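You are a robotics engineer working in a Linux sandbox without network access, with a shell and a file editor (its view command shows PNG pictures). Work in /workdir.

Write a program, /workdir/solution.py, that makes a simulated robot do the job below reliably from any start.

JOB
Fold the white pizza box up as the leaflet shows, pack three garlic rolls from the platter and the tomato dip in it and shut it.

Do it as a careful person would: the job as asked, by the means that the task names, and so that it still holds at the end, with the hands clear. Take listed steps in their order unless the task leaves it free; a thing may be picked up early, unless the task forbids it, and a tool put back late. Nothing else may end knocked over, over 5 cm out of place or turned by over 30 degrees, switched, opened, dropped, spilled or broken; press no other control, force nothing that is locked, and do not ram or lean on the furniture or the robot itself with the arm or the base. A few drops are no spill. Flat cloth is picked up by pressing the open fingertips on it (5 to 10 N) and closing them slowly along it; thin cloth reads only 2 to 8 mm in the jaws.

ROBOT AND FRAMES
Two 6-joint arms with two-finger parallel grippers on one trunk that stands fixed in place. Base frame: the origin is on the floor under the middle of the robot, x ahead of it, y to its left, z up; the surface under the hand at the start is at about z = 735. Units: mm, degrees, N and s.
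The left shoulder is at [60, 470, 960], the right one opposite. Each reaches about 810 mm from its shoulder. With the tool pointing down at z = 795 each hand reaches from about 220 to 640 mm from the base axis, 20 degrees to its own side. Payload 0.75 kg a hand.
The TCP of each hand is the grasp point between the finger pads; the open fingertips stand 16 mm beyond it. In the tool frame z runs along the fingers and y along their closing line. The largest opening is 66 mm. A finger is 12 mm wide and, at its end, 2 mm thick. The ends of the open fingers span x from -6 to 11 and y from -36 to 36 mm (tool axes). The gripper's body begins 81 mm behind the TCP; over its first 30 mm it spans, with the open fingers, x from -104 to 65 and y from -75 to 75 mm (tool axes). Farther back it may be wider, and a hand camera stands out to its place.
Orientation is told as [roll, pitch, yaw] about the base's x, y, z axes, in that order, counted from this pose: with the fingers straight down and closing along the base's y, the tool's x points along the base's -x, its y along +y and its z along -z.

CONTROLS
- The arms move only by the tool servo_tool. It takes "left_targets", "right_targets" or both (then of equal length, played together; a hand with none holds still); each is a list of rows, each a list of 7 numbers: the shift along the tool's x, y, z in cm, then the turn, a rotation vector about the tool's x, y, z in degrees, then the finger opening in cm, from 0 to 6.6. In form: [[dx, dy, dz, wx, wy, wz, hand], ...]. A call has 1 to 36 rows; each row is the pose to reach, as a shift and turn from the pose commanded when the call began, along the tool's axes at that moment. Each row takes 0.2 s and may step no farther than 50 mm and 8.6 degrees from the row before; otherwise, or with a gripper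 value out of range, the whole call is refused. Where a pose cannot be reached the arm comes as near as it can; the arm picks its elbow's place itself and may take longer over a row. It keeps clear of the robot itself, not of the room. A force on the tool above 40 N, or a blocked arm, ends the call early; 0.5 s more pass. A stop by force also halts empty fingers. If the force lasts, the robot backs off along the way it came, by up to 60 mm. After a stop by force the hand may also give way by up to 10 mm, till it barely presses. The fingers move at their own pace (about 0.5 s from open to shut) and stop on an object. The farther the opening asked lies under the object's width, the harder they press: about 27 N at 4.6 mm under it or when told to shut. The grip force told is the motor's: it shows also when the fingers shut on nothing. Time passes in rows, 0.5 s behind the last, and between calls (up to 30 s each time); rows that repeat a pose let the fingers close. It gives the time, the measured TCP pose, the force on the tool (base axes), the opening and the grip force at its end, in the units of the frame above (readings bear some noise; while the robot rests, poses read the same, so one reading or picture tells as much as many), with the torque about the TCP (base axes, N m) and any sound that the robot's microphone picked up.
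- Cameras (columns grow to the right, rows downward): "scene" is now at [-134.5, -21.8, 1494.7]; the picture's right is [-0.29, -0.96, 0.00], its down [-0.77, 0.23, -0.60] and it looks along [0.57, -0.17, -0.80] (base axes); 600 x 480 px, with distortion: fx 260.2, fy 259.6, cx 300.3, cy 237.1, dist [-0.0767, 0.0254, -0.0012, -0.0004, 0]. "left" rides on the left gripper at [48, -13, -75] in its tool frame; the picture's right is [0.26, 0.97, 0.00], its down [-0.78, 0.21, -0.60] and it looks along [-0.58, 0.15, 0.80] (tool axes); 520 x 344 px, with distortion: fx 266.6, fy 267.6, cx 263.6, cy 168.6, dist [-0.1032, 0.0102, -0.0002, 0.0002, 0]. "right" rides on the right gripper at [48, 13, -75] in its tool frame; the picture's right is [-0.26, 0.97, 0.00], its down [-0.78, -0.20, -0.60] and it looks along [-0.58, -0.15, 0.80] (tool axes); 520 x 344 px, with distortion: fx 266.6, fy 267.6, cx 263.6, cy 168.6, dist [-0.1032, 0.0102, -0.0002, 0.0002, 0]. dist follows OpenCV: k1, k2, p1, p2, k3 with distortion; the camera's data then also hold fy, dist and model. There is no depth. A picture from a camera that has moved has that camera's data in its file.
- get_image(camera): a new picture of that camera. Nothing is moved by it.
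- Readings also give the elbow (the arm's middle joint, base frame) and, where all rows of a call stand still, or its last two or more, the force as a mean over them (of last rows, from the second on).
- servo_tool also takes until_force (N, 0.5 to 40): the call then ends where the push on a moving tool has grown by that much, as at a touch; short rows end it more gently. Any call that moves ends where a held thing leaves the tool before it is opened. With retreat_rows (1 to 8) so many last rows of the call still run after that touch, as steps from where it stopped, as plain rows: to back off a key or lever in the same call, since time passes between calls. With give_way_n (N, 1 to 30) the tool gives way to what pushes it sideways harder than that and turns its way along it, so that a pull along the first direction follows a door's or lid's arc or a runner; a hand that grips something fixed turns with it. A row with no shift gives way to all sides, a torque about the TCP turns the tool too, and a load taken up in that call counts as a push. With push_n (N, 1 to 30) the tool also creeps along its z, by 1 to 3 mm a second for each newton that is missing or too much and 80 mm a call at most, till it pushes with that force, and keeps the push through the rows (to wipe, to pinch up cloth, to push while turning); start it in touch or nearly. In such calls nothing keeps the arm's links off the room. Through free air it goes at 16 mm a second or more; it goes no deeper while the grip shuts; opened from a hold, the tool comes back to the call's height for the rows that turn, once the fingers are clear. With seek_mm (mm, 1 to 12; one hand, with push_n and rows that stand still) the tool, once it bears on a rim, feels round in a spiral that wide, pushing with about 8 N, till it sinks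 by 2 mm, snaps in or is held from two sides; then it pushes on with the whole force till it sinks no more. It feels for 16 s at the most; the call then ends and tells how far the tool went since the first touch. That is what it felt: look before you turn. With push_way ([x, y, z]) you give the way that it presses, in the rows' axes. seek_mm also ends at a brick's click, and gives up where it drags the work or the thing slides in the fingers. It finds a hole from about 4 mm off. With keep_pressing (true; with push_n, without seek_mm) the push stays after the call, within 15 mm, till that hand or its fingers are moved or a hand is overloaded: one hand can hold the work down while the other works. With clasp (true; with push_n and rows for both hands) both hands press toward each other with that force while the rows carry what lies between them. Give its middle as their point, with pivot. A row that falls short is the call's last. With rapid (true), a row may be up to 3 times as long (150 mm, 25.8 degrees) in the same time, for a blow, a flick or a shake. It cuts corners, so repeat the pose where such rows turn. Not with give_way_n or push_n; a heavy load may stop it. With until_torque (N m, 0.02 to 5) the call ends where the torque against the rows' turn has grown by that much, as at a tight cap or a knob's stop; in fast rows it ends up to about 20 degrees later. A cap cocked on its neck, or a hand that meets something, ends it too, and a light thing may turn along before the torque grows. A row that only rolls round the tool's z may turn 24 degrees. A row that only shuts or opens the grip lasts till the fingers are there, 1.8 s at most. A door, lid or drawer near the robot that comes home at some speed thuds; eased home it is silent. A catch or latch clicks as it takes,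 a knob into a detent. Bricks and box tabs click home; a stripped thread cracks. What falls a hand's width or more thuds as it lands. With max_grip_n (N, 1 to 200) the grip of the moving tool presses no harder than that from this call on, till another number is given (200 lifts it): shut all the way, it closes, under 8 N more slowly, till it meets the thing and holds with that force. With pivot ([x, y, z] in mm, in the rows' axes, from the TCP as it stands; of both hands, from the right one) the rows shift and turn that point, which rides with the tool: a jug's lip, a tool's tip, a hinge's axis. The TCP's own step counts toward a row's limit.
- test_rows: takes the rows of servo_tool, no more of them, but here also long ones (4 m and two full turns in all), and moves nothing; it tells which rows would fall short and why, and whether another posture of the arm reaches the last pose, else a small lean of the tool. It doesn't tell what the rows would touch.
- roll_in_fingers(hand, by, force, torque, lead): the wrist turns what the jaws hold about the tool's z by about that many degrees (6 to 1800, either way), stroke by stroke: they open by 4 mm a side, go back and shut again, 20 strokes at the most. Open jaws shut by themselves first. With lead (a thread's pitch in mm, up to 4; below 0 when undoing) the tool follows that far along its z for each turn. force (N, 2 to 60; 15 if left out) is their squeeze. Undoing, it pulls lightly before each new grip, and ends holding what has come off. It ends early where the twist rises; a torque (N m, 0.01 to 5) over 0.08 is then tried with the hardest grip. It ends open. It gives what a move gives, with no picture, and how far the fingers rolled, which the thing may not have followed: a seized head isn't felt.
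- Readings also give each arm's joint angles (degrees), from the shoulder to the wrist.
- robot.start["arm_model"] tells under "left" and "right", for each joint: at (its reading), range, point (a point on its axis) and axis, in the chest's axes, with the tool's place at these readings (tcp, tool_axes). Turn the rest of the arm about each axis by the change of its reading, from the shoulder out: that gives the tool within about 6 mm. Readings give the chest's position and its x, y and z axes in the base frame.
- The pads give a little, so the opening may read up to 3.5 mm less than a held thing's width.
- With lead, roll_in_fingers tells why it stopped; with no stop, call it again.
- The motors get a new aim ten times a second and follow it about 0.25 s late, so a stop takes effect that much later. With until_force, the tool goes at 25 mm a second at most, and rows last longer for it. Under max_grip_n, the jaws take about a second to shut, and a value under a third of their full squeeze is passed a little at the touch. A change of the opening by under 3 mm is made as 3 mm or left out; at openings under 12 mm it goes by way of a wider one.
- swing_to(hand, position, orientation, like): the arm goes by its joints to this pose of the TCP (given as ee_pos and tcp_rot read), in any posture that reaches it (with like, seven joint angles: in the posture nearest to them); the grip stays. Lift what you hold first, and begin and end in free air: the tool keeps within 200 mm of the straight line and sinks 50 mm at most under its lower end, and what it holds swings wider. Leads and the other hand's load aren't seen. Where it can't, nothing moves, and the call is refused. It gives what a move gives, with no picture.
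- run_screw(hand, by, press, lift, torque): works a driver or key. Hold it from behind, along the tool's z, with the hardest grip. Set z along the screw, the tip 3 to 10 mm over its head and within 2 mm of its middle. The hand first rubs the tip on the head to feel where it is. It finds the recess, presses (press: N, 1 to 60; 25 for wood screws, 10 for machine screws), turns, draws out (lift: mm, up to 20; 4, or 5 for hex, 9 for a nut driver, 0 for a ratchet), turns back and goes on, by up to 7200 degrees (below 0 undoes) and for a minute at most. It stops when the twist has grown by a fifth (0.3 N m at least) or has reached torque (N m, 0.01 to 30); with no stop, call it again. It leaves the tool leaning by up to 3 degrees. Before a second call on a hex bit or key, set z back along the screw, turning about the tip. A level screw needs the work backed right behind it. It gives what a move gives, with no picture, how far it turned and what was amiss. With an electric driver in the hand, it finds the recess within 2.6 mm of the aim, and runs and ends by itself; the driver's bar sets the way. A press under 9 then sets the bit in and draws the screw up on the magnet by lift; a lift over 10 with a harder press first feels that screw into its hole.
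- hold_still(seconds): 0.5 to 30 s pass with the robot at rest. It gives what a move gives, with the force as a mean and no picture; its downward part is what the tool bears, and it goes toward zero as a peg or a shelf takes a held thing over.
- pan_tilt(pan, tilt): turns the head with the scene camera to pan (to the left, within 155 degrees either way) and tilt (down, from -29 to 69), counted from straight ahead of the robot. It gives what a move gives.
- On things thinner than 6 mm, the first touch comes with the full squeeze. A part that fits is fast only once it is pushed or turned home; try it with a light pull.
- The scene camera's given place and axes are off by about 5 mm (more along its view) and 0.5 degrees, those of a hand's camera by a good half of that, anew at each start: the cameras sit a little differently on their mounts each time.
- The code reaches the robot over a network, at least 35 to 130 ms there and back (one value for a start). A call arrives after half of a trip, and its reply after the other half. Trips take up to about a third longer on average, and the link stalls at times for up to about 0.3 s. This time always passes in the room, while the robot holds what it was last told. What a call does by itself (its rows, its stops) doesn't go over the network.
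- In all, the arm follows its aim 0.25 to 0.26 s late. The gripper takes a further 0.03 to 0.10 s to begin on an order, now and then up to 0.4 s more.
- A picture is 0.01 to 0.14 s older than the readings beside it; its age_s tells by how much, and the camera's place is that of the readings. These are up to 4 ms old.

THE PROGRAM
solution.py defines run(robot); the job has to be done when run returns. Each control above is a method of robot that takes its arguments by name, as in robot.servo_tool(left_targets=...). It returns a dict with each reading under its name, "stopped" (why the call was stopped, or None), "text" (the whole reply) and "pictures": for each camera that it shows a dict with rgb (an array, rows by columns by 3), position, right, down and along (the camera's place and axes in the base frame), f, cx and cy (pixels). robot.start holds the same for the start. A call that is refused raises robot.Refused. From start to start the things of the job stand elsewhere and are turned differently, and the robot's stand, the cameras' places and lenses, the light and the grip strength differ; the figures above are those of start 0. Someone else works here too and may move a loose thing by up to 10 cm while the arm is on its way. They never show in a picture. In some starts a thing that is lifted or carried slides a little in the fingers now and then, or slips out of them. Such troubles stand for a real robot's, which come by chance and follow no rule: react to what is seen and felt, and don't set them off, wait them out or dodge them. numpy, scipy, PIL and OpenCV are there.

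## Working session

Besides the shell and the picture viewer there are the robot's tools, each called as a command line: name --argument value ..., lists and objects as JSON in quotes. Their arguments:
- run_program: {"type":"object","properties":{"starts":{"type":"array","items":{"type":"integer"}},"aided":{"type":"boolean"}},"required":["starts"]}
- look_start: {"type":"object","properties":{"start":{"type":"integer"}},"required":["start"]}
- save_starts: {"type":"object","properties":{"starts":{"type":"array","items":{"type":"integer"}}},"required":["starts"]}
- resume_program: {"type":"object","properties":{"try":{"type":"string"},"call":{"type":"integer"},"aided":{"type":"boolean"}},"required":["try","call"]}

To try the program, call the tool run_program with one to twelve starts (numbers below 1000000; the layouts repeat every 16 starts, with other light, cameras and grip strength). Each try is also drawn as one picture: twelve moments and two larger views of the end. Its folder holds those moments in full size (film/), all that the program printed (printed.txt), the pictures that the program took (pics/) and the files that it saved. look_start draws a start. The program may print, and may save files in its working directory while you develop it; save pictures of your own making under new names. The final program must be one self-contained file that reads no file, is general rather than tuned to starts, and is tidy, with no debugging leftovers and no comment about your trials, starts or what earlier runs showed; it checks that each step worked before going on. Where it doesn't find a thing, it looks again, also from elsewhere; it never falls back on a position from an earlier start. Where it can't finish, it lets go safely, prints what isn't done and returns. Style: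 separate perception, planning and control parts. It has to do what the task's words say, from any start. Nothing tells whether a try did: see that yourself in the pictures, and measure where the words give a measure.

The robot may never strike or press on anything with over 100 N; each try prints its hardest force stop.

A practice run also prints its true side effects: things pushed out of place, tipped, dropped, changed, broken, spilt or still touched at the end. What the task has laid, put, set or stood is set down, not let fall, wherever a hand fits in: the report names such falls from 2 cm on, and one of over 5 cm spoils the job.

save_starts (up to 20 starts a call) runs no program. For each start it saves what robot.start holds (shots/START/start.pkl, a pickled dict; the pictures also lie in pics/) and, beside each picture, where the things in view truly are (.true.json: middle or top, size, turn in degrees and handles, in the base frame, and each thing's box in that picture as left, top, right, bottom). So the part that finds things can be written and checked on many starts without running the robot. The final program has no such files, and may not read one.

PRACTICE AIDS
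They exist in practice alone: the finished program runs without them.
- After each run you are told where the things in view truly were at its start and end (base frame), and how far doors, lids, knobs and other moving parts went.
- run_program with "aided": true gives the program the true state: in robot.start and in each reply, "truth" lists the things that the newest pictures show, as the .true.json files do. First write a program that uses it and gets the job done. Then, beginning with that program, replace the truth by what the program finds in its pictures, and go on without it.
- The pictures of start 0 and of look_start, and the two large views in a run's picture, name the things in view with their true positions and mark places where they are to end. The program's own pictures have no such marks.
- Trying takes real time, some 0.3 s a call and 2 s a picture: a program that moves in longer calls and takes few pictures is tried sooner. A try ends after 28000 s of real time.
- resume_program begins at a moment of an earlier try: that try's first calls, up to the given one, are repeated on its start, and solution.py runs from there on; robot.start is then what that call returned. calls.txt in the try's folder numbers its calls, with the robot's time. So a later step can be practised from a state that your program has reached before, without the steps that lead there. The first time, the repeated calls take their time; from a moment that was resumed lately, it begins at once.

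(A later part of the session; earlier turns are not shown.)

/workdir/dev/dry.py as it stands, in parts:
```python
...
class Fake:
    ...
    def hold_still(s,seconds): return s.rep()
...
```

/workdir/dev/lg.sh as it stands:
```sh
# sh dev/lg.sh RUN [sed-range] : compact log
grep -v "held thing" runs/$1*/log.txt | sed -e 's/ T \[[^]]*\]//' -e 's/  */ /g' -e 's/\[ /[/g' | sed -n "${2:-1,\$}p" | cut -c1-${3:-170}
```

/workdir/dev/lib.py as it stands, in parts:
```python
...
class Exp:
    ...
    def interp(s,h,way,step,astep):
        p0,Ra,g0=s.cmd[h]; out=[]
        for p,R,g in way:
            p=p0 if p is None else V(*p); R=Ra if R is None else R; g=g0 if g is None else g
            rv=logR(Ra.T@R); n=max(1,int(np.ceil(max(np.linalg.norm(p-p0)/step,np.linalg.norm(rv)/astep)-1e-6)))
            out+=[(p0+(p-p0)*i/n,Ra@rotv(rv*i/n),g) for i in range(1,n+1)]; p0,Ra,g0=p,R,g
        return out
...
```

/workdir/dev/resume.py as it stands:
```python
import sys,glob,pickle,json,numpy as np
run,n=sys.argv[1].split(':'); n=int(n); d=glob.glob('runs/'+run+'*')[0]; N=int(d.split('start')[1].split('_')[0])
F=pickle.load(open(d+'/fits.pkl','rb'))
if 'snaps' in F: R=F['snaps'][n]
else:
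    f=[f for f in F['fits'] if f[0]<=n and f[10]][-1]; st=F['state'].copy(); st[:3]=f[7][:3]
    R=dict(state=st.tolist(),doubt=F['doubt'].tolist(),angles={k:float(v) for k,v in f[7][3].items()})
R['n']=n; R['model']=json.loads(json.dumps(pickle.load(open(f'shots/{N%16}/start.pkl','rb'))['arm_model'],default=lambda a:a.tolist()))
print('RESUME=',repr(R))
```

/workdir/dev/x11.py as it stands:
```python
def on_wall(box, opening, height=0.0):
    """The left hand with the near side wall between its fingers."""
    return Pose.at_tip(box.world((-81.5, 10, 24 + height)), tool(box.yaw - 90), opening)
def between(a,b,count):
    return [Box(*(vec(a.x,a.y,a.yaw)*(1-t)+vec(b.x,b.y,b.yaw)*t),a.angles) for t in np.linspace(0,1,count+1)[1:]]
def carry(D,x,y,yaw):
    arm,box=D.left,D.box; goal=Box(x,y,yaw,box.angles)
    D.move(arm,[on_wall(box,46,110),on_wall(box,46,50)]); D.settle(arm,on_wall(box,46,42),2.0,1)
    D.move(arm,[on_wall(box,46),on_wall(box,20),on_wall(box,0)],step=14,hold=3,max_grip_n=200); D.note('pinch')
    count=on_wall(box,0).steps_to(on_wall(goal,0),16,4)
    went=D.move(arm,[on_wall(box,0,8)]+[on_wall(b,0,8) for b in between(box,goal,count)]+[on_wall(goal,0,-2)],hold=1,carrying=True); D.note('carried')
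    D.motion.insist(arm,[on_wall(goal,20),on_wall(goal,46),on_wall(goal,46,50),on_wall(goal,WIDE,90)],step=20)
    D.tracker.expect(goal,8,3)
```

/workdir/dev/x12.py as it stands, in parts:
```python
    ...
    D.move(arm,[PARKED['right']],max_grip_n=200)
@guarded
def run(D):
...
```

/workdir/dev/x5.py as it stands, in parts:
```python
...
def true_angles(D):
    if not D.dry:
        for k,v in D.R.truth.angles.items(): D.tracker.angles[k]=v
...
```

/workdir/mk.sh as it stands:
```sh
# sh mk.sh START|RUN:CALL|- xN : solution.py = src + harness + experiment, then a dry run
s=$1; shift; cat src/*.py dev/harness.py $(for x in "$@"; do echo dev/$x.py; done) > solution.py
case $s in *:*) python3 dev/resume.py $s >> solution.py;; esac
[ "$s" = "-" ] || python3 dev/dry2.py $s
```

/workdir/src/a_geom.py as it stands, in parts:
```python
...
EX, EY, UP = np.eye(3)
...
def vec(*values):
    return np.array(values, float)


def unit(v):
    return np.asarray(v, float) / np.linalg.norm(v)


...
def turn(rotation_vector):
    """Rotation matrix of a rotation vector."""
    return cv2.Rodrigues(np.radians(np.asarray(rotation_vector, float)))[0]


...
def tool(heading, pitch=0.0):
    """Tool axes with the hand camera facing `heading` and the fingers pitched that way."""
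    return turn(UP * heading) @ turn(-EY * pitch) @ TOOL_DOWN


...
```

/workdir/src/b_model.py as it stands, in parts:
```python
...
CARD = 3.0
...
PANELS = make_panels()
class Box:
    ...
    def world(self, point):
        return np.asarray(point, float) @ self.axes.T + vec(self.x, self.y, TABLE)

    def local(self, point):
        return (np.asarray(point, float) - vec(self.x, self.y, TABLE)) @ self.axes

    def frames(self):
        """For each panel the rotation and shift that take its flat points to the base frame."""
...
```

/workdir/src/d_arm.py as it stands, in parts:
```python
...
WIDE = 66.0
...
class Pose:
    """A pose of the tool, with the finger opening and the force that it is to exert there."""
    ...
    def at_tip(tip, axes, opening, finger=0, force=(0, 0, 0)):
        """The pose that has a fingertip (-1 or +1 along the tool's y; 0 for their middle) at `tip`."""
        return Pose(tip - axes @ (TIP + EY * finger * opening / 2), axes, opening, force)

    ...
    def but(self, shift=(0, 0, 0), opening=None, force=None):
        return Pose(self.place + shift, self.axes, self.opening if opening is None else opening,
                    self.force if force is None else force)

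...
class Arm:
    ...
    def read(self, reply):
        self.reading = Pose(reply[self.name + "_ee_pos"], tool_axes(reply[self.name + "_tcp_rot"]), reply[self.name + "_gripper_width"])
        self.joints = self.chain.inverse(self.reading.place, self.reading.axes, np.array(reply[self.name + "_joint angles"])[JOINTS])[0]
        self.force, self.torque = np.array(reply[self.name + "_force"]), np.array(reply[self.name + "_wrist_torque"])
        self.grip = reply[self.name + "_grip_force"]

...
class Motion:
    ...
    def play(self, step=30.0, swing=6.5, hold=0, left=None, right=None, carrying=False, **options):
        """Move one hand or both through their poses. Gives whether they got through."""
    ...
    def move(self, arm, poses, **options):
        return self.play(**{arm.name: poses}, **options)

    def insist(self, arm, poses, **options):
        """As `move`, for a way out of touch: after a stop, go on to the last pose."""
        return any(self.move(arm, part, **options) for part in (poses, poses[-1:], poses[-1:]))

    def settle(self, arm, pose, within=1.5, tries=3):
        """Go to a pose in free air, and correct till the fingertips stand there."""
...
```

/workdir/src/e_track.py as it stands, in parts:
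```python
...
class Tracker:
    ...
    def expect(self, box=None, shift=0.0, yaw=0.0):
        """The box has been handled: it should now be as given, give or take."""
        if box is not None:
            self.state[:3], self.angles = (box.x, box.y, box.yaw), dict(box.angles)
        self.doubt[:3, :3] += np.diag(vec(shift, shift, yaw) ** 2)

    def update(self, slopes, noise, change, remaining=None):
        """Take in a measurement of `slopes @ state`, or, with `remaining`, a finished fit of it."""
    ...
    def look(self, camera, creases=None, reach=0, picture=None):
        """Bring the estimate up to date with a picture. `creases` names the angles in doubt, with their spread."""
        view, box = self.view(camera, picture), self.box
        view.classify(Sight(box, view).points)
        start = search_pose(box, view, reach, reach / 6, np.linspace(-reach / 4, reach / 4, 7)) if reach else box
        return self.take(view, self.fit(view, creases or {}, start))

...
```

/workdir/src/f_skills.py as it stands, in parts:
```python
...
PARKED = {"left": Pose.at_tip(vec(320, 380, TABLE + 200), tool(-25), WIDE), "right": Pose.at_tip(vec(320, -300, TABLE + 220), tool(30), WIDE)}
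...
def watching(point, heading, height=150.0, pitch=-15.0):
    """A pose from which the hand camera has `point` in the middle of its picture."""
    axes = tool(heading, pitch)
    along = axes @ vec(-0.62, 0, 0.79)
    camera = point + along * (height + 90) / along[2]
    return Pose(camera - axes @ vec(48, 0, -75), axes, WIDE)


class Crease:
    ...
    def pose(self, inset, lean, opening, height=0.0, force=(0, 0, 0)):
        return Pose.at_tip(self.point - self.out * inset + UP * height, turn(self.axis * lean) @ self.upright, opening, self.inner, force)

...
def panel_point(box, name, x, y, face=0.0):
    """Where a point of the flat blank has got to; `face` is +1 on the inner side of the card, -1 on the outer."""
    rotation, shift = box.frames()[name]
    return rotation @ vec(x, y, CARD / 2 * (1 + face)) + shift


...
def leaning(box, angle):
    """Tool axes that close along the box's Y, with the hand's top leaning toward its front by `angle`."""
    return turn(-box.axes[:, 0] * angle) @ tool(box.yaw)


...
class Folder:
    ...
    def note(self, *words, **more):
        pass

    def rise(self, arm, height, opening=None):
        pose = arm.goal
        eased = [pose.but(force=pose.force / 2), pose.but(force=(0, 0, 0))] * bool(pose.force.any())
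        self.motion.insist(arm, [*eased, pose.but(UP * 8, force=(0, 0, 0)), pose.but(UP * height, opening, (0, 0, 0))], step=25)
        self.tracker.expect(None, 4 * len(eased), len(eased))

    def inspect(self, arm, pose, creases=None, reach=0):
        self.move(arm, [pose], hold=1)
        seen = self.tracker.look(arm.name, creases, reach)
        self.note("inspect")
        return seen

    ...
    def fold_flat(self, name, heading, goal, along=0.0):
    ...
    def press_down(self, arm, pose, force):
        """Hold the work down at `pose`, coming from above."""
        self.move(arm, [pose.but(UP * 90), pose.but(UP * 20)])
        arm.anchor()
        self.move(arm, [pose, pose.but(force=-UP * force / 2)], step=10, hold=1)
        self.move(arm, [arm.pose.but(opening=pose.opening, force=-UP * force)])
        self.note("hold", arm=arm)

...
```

```bash
cd /workdir && sh dev/lg.sh 038 '1,$' 150
```

```text
398 736s inspect fit 67 0.38 REJECTED est (375,350,-2) P=76 Wf=52 Wn=49 FIX F FIX T FIX I | (383,349,-2) P=76 Wf=52 Wn=49
401 742s pinch tip [-88 10 22] F [-1 -1 5] g 2/33 | (382,349,-2 z2 t1) P=76 Wf=52 Wn=49
402 746s carried tip [-87 9 23] F [-1 2 1] g 2/32 | (393,199,-1 z3 t2) P=76 Wf=52 Wn=49
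405 750s inspect fit 99 0.66 est (386,201,0) P=76 Wf=52 Wn=49 | (393,199,-1) P=76 Wf=52 Wn=49
408 755s hold tip [-6 -5 4] F [-5 5 19] g 0/26 | (393,199,-1) P=76 Wf=52 Wn=49
410 758s over flap fit 45 0.75 est (387,200,0) P=76 Wf=52 Wn=49 | (393,199,-1) P=76 Wf=52 Wn=49
412 765s pinch tip [-5 -289 17] F [0 -2 5] g 2/14 | (393,199,0) P=77 Wf=52 Wn=49
413 768s lifted tip [-3 -208 177] F [-4 -6 -2] g 2/15 | (393,198,-1) B=43 L=10 P=33 Wf=52 Wn=49
414 771s let tip [-1 -281 140] F [0 -1 -1] g 46/0 | (393,198,-1) B=13 P=60 Wf=52 Wn=49
415 774s under tip [-6 -282 26] F [-4 -17 4] g 0/25 | (396,204,2) B=13 L=-6 P=73 Wf=52 Wn=49
416 778s up tip [-24 -187 146] F [-2 -1 -2] g 0/26 | (398,206,3) B=47 L=10 P=74 Wf=52 Wn=49
417 780s up tip [-16 -70 177] F [-3 -5 0] g 0/26 | (398,206,3) B=86 L=10 P=74 Wf=52 Wn=49
418 781s up tip [7 -56 170] F [-4 -15 3] g 0/26 | (398,206,3) B=90 L=11 P=74 Wf=52 Wn=49
419 783s up tip [35 -57 161] F [-3 -21 5] g 0/26 | (398,207,3) B=90 L=12 P=74 Wf=52 Wn=49
420 785s dwell tip [34 -57 162] F [-1 -18 5] g 0/26 | (399,207,3) B=90 L=12 P=74 Wf=52 Wn=49
423 794s raised tip [-9 -8 128] F [0 0 -2] g 66/0 | (398,203,3) B=39 P=74 Wf=52 Wn=49
425 796s inspect fit 84 0.58 est (390,204,4) B=39 P=74 Wf=52 Wn=49 | (398,203,3) B=39 P=74 Wf=52 Wn=49
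425 796s MARK tip [-35 100 145] F [-2 1 0] g 66/0 | (398,203,3) B=39 P=74 Wf=52 Wn=49
428 802s pinch tip [-87 14 23] F [0 -1 4] g 2/33 | (396,204,4) B=39 P=74 Wf=52 Wn=49
429 808s carried tip [-83 8 23] F [-4 -3 2] g 2/33 | (422,-18,-90) B=39 P=74 Wf=52 Wn=49
432 813s inspect fit 58 0.28 REJECTED est (420,-20,-90) B=39 P=74 Wf=52 Wn=49 | (421,-18,-90) B=38 P=74 Wf=52 Wn=49
435 820s inspect fit 110 0.51 est (416,-15,-90) B=39 P=74 Wf=52 Wn=49 | (421,-18,-90) B=38 P=74 Wf=52 Wn=49
435 820s MARK tip [-399 -107 199] F [1 2 -1] g 66/0 | (421,-18,-90) B=38 P=74 Wf=52 Wn=49
440 831s grip tip [217 -124 17] F [0 0 1] g 43/2 | (421,-18,-90) B=38 P=74 Wf=52 Wn=49
444 839s down tip [30 -34 7] F [2 -1 1] g 43/2 | (421,-18,-90) B=38 P=74 Wf=52 Wn=49
445 842s packed tip [28 -27 129] F [0 1 -2] g 66/0 | (416,-20,-92) B=37 P=74 Wf=52 Wn=49
449 852s grip tip [302 112 17] F [-1 0 2] g 41/4 | (416,-20,-92) B=37 P=74 Wf=52 Wn=49
452 861s down tip [-35 27 9] F [1 -1 1] g 41/4 | (417,-19,-92) B=37 P=74 Wf=52 Wn=49
453 864s packed tip [-35 22 125] F [-2 2 -1] g 66/0 | (421,-20,-93) B=37 P=74 Wf=52 Wn=49
458 874s grip tip [246 -38 17] F [1 0 2] g 40/2 | (421,-20,-93) B=37 P=74 Wf=52 Wn=49
461 883s down tip [-32 -36 7] F [4 -3 4] g 40/4 | (421,-20,-93) B=37 P=74 Wf=52 Wn=49
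462 886s packed tip [-34 -33 128] F [-5 3 0] g 66/0 | (421,-20,-93) B=37 P=74 Wf=52 Wn=49
466 897s grip tip [276 39 16] F [0 0 2] g 41/3 | (421,-20,-93) B=37 P=74 Wf=52 Wn=49
469 906s down tip [24 22 11] F [-1 0 4] g 41/3 | (422,-20,-93) B=37 P=74 Wf=52 Wn=49
470 909s packed tip [23 19 126] F [1 0 -2] g 66/0 | (425,-22,-92) B=37 P=74 Wf=52 Wn=49
```

View /workdir/runs/038_start4/film.png

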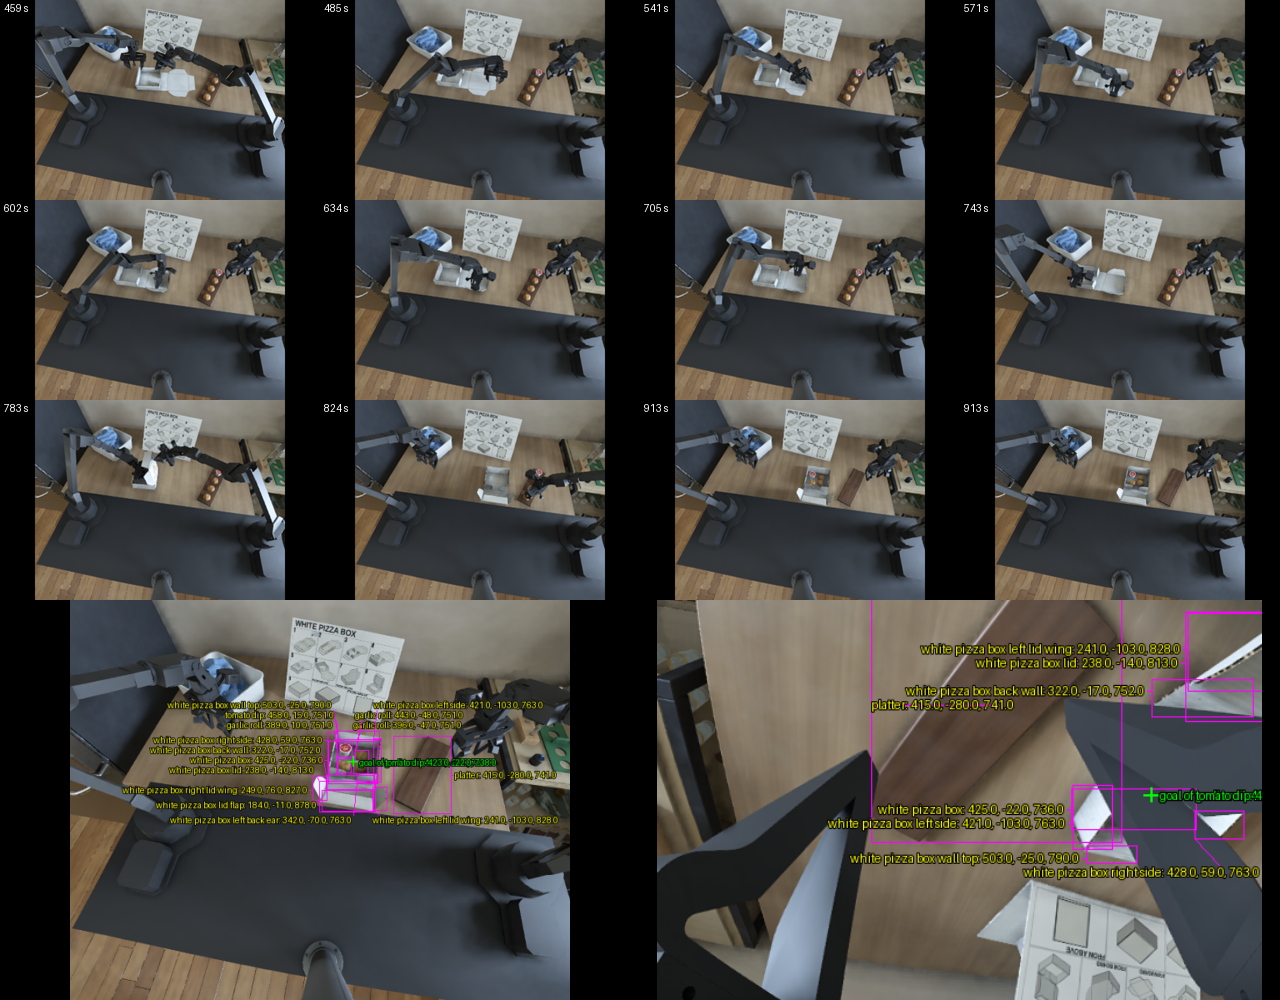

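```bash
cd /workdir
python3 - <<'E'
s=open('dev/x11.py').read().replace("tool(box.yaw - 90)","tool(box.yaw + 90)"); open('dev/x11.py','w').write(s)
s=open('dev/x12.py').read(); s=s[s.index('SLOTS'):s.index('@guarded')]; open('dev/x12.py','w').write(s)
E
cat > dev/x7.py <<'E'
def at_wall(box, name, angle, force=0.0, gap=0.0):
    """The left hand with its outer finger against the outside of a side wall or a wing."""
    panel = PANELS[name]
    side, y = np.sign(panel.hinge[0]), 30.0 if "side" in name else -205.0
    lean = turn(box.axes[:, 1] * side * np.interp(angle, (40, 75, 115), (21, 15, 0)))
    axes, out, bent = lean @ tool(box.yaw - 90, 15), box.axes[:, 0] * side, box.but({name: angle})
    inward, edge = bent.frames()[name][0][:, 2], panel.hinge[0] + side * panel.length
    if angle < 75:
        tip, inward = panel_point(bent, name, edge, y, -1) - 9 * lean @ UP, unit(inward - out)
    else:
        tip = panel_point(bent, name, edge - side * 9, y, -1)
    return Pose.at_tip(tip + out * gap, axes, np.interp(angle, (100, 140), (WIDE, 30)), -side, inward * force)
def behind(box,y): return Pose.at_tip(box.world((0, y, CARD + 1)), turn(-box.axes[:, 1] * 5) @ leaning(box, -36), 0)
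def press_over(D,name):
    arm,box=D.left,D.box; a0=box.angles[name]; panel=PANELS[name]; s=np.sign(panel.hinge[0])
    first=at_wall(box,name,a0,gap=9); assert first.axes[:,1]@box.axes[:,0]<0
    def ang():
        p=box.local(arm.pose.tip(-s)); d=vec((p[0]-panel.hinge[0])*s,p[2]-1.5); r=np.linalg.norm(d); return np.degrees(np.arctan2(d[1],d[0])+np.arcsin(1.5/r)),r
    D.move(arm,[first.but(UP*(100-box.local(first.tip())[2])),first.but(UP*25)]); D.settle(arm,first,2.0,1)
    for a,b in ((a0,90),(90,140)):
        D.move(arm,[at_wall(box,name,t,5) for t in np.linspace(a,b,8)],step=8,swing=4); D.note('push %.0f r%.0f'%ang())
    for a,f in ((152,15),(161,22),(165,26),(168,28)) if 'side' in name else ((152,6),(162,8),(168,10),(172,12)):
        ok=D.move(arm,[at_wall(box,name,a,f)],step=6,hold=1); D.note('press %.0f r%.0f'%ang())
        if not ok or np.linalg.norm(arm.force)>(27 if 'side' in name else 14) or ang()[0]>166: break
    D.move(arm,[arm.goal]*10)
    D.motion.insist(arm,[at_wall(box,name,t,f*(1 if 'side' in name else .4)) for t,f in ((158,15),(145,6),(130,3),(115,2),(100,1),(88,0))]+[at_wall(box,name,88,gap=6),at_wall(box,name,88,gap=6).but(UP*60)],step=12)
    D.tracker.expect(box.but({name:91}),3,1); D.tracker.look('left',{name:8}); D.note('set')
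E
cat > dev/x13.py <<'E'
def on_lid_face(box,back,lid,s,lean,gap=0.0,force=0.0,opening=0.0):
    bent=box.but({'back':back,'lid':lid}); inward=bent.frames()['lid'][0][:,2]
    return Pose.at_tip(panel_point(bent,'lid',0,-134.5-s,-1)-inward*gap,leaning(box,-lean),opening,-1,inward*force)
def on_flap(box,back,opening,lean,height=0.0):
    bent=box.but({'back':back*0.82,'lid':back*0.2}); axes=leaning(box,-lean)
    return Pose.at_tip(panel_point(bent,'flap',0,-287.8)-axes[:,2]*(15+height),axes,opening)
def raise_back(D):
    arm,box=D.right,D.box
    D.press_down(D.left,Pose.at_tip(box.world((0,-5,CARD+1)),tool(box.yaw+90,-27),0),18)
    lean=min(90-box.angles['flap'],32)
    D.move(arm,[on_flap(box,0,46,lean,120),on_flap(box,0,46,lean,50)],hold=1)
    D.tracker.expect(None,3,1); D.tracker.look('right'); D.note('over flap',arm=arm); box=D.box
    D.settle(arm,on_flap(box,0,46,lean,38),2.0,1)
    D.move(arm,[on_flap(box,0,46,lean),on_flap(box,0,20,lean),on_flap(box,0,0,lean)],step=14,hold=3,max_grip_n=12); D.note('pinch',arm=arm)
    D.move(arm,[on_flap(box,b,0,lean-b/2.6) for b in np.linspace(0,60,16)],hold=3,carrying=True); D.note('lifted',arm=arm)
    D.move(arm,[on_flap(box,b,0,lean-b/2.6) for b in np.linspace(54,20,8)]+[on_flap(box,19,g,lean-12,h) for g,h in ((30,0),(46,0),(46,50))],max_grip_n=200); D.note('let',arm=arm)
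    first=on_lid_face(box,12,0,140,52,14,0,WIDE); back=-box.axes[:,1]*50
    D.move(arm,[first.but(back+UP*110),first.but(back+UP*10),first]); D.note('under',arm=arm)
    for rows in (((20,4,132,52,14),(35,8,124,53,10),(50,9,120,55,3)),((62,10,116,57,0),(75,10,112,59,0),(88,11,110,60,0)),((90,17,110,60,0),)):
        D.move(arm,[on_lid_face(box,*r,1.5,WIDE) for r in rows],step=16,hold=1); D.note('up',arm=arm)
    D.move(arm,[arm.goal]*6); D.note('dwell',arm=arm)
    D.move(arm,[on_lid_face(box,*r,0,WIDE) for r in ((75,10,112,58,0),(60,9,116,55,0),(45,5,122,52,6),(34,0,130,50,14))]+[on_lid_face(box,34,0,130,50,14,0,WIDE).but(back*1.6+UP*20)],step=22)
    D.rise(D.left,130,WIDE)
    D.tracker.expect(box.but({'back':38,'lid':0}),4,2); D.note('raised')
def at_flap_crease(box,opened,flap,lift=0.0,gap=0.0,push=0.0):
    """The left hand astride the flap's crease: one fingertip on the lid, the other on the flap."""
    bent=box.but({'back':89,'lid':91-opened,'flap':flap})
    inner=panel_point(bent,'lid',0,-246,-1); normal=bent.frames()['flap'][0][:,2]
    outer=panel_point(bent,'flap',0,-287.8-28,-1)-normal*gap
    across=box.local(outer)-box.local(inner)
    return Pose.at_tip(inner+UP*lift,leaning(box,np.degrees(np.arctan2(-across[2],across[1]))),min(np.linalg.norm(across),WIDE),-1,normal*push-UP*1.5)
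def shut(D):
    left,right,box=D.left,D.right,D.box
    D.press_down(left,Pose.at_tip(box.world((0,68,56.5)),leaning(box,62),0),22)
    b0=box.angles['back']; first=on_lid_face(box,b0,0,128,55,22); back=-box.axes[:,1]*60
    D.move(right,[first.but(back+UP*40),first]); D.note('behind',arm=right)
    for rows in (((b0+8,2,124,55,9),(58,6,118,56,0),(72,9,110,57,0),(86,12,100,58,0)),((90,24,92,58,0),(90,38,84,57,0)),((90,54,74,56,0),)):
        D.move(right,[on_lid_face(box,*r,2) for r in rows],step=14,hold=1); D.note('over',arm=right)
    D.motion.insist(left,[left.goal.but(force=-UP*8),left.goal.but(force=(0,0,0)),left.goal.but(box.axes[:,1]*40+UP*12,force=(0,0,0)),left.goal.but(box.axes[:,1]*90+UP*60,WIDE,(0,0,0))],step=20)
    D.move(right,[on_lid_face(box,90,62,58,55,0,3)],step=8,hold=1); D.note('low',arm=right)
    P=box.angles['flap']; top=at_flap_crease(box,29,P,gap=6)
    D.move(left,[top.but(UP*70+box.axes[:,1]*30),top.but(UP*30)]); D.settle(left,top.but(UP*20),1.5,1)
    D.move(left,[top,at_flap_crease(box,24,P,gap=4)],step=8,hold=1); D.note('astride')
    stop=Pose.at_tip(box.world((0,-83.5,42)),leaning(box,-55),0)
    D.move(right,[right.goal.but(UP*12-box.axes[:,1]*10,force=(0,0,0)),stop.but(UP*35-box.axes[:,1]*20),stop.but(-box.axes[:,1]*12),stop],step=14,hold=1); D.note('stop',arm=right)
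    for a,b in ((P,80),(80,100),(100,112)):
        D.play(left=[at_flap_crease(box,24,t,push=(t-P)/10) for t in np.linspace(a,b,5)[1:]],right=[stop.but(force=box.axes[:,1]*(b-P)/10)],step=6,swing=4,hold=1,max_grip_n=200); D.note('flap')
    for o in (18,12.5):
        D.move(left,[at_flap_crease(box,o,112,push=5.5)],step=6,hold=1); D.note('tuck')
    inner=left.goal.tip(-1)
    D.play(left=[Pose.at_tip(inner,leaning(box,lean),g,-1,-UP*2) for lean,g in ((16,54),(4,WIDE),(-4,WIDE))],right=[stop.but(force=box.axes[:,1]*2)],step=6,swing=4,hold=1); D.note('open')
    for z,f in ((68,3),(60,4),(55,6)):
        D.move(left,[Pose.at_tip(box.world((0,30,z)),leaning(box,-6),WIDE,-1,-UP*f)],step=6,hold=2); D.note('press')
    D.play(left=[left.goal.but(UP*90,force=(0,0,0))],right=[stop.but(-box.axes[:,1]*30+UP*20),stop.but(-box.axes[:,1]*60+UP*110)],step=15); D.note('off')
    D.move(right,[PARKED['right']]); D.robot.hold_still(seconds=10) if 0 else D.R.hold_still(seconds=10); D.note('later')
    D.tracker.expect(box.but({'back':90,'lid':90,'flap':90}),4,2)
    D.inspect(left, watching(D.box.world((0, 40, 50)), D.box.yaw-60, 130, -10), reach=12)
E
cat > dev/x14.py <<'E'
@guarded
def run(D):
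    true_angles(D); D.only=['back','lid','flap','far wing','near wing']
    def dry(**k):
        if D.dry: D.tracker.angles.update({n.replace('_',' '):v for n,v in k.items()})
    D.inspect(D.left, watching(D.box.world((0, -190, 0)), -50, 150, -10), reach=24)
    D.fold_flat('near wing',-90,33,-7); D.fold_flat('far wing',-90,33,7); D.move(D.left,[watching(D.box.world((0, -100, 0)), -70, 150, 10)])
    D.press_down(D.right,behind(D.box,-283),24); D.tracker.expect(None, 3, 1); D.tracker.look("left")
    press_over(D,'far wing'); press_over(D,'near wing'); D.rise(D.right,110); D.move(D.right,[PARKED['right']])
    D.fold_flat('flap',0,54); D.note('MARK')
    D.inspect(D.left, watching(D.box.world((0, -20, 0)), 0, 150, -10), reach=24)
    carry(D,385,200,0)
    D.inspect(D.left, watching(D.box.world((0, -20, 0)), 0, 150, -10), reach=24)
    raise_back(D); true_angles(D)
    D.inspect(D.left, watching(D.box.world((0, 0, 0)), -20, 150, -10), reach=12); D.note('MARK')
    shut(D)
E
sh mk.sh 037_start4:252 x5 x7 x11 x13 x14 2>&1 | grep -v table
```

```text
  !! 6 [('stroke', 1044), ('pressing', 1025)] {'left platform': 12}
Traceback (most recent call last):
  File "solution.py", line 1227, in run
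    try: f(D)
         ~^^^
  File "solution.py", line 1398, in run
    press_over(D,'far wing'); press_over(D,'near wing'); D.rise(D.right,110); D.move(D.right,[PARKED['right']])
    ~~~~~~~~~~^^^^^^^^^^^^^^
  File "solution.py", line 1308, in press_over
    first=at_wall(box,name,a0,gap=9); assert first.axes[:,1]@box.axes[:,0]<0
                                             ^^^^^^^^^^^^^^^^^^^^^^^^^^^^^^^
AssertionError
dry ok 47 calls
```

```bash
cd /workdir && ls dev src && wc -l src/* dev/*.py
```

```text
dev:
base.py
ctl0.py
ctl1.py
dry.py
dry2.py
e1.py
e2.py
e3.py
e4.py
e5.py
e6.py
e7.py
fit0.py
fitk.py
g1.py
harness.py
kin.py
lg.sh
lib.py
mont.py
rect.py
resume.py
t1.py
t2.py
t3.py
t4.py
t5.py
t6.py
t7.py
vis.py
x1.py
x10.py
x11.py
x12.py
x13.py
x14.py
x2.py
x3.py
x4.py
x5.py
x6.py
x7.py
x8.py
x9.py

src:
a_geom.py
b_model.py
c_vision.py
d_arm.py
e_track.py
f_skills.py
    54 src/a_geom.py
    86 src/b_model.py
   320 src/c_vision.py
   241 src/d_arm.py
   122 src/e_track.py
   329 src/f_skills.py
    19 dev/base.py
    49 dev/ctl0.py
    47 dev/ctl1.py
    63 dev/dry.py
    22 dev/dry2.py
    28 dev/e1.py
    18 dev/e2.py
    24 dev/e3.py
    30 dev/e4.py
    36 dev/e5.py
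     5 dev/e6.py
    17 dev/e7.py
    37 dev/fit0.py
    28 dev/fitk.py
    21 dev/g1.py
    79 dev/harness.py
    28 dev/kin.py
   125 dev/lib.py
    16 dev/mont.py
    19 dev/rect.py
     9 dev/resume.py
    10 dev/t1.py
     8 dev/t2.py
    18 dev/t3.py
    28 dev/t4.py
    21 dev/t5.py
    35 dev/t6.py
    11 dev/t7.py
    18 dev/vis.py
    11 dev/x1.py
    37 dev/x10.py
    13 dev/x11.py
    14 dev/x12.py
    57 dev/x13.py
    16 dev/x14.py
     6 dev/x2.py
     3 dev/x3.py
     3 dev/x4.py
    61 dev/x5.py
     4 dev/x6.py
    27 dev/x7.py
    14 dev/x8.py
     5 dev/x9.py
  2292 total
```

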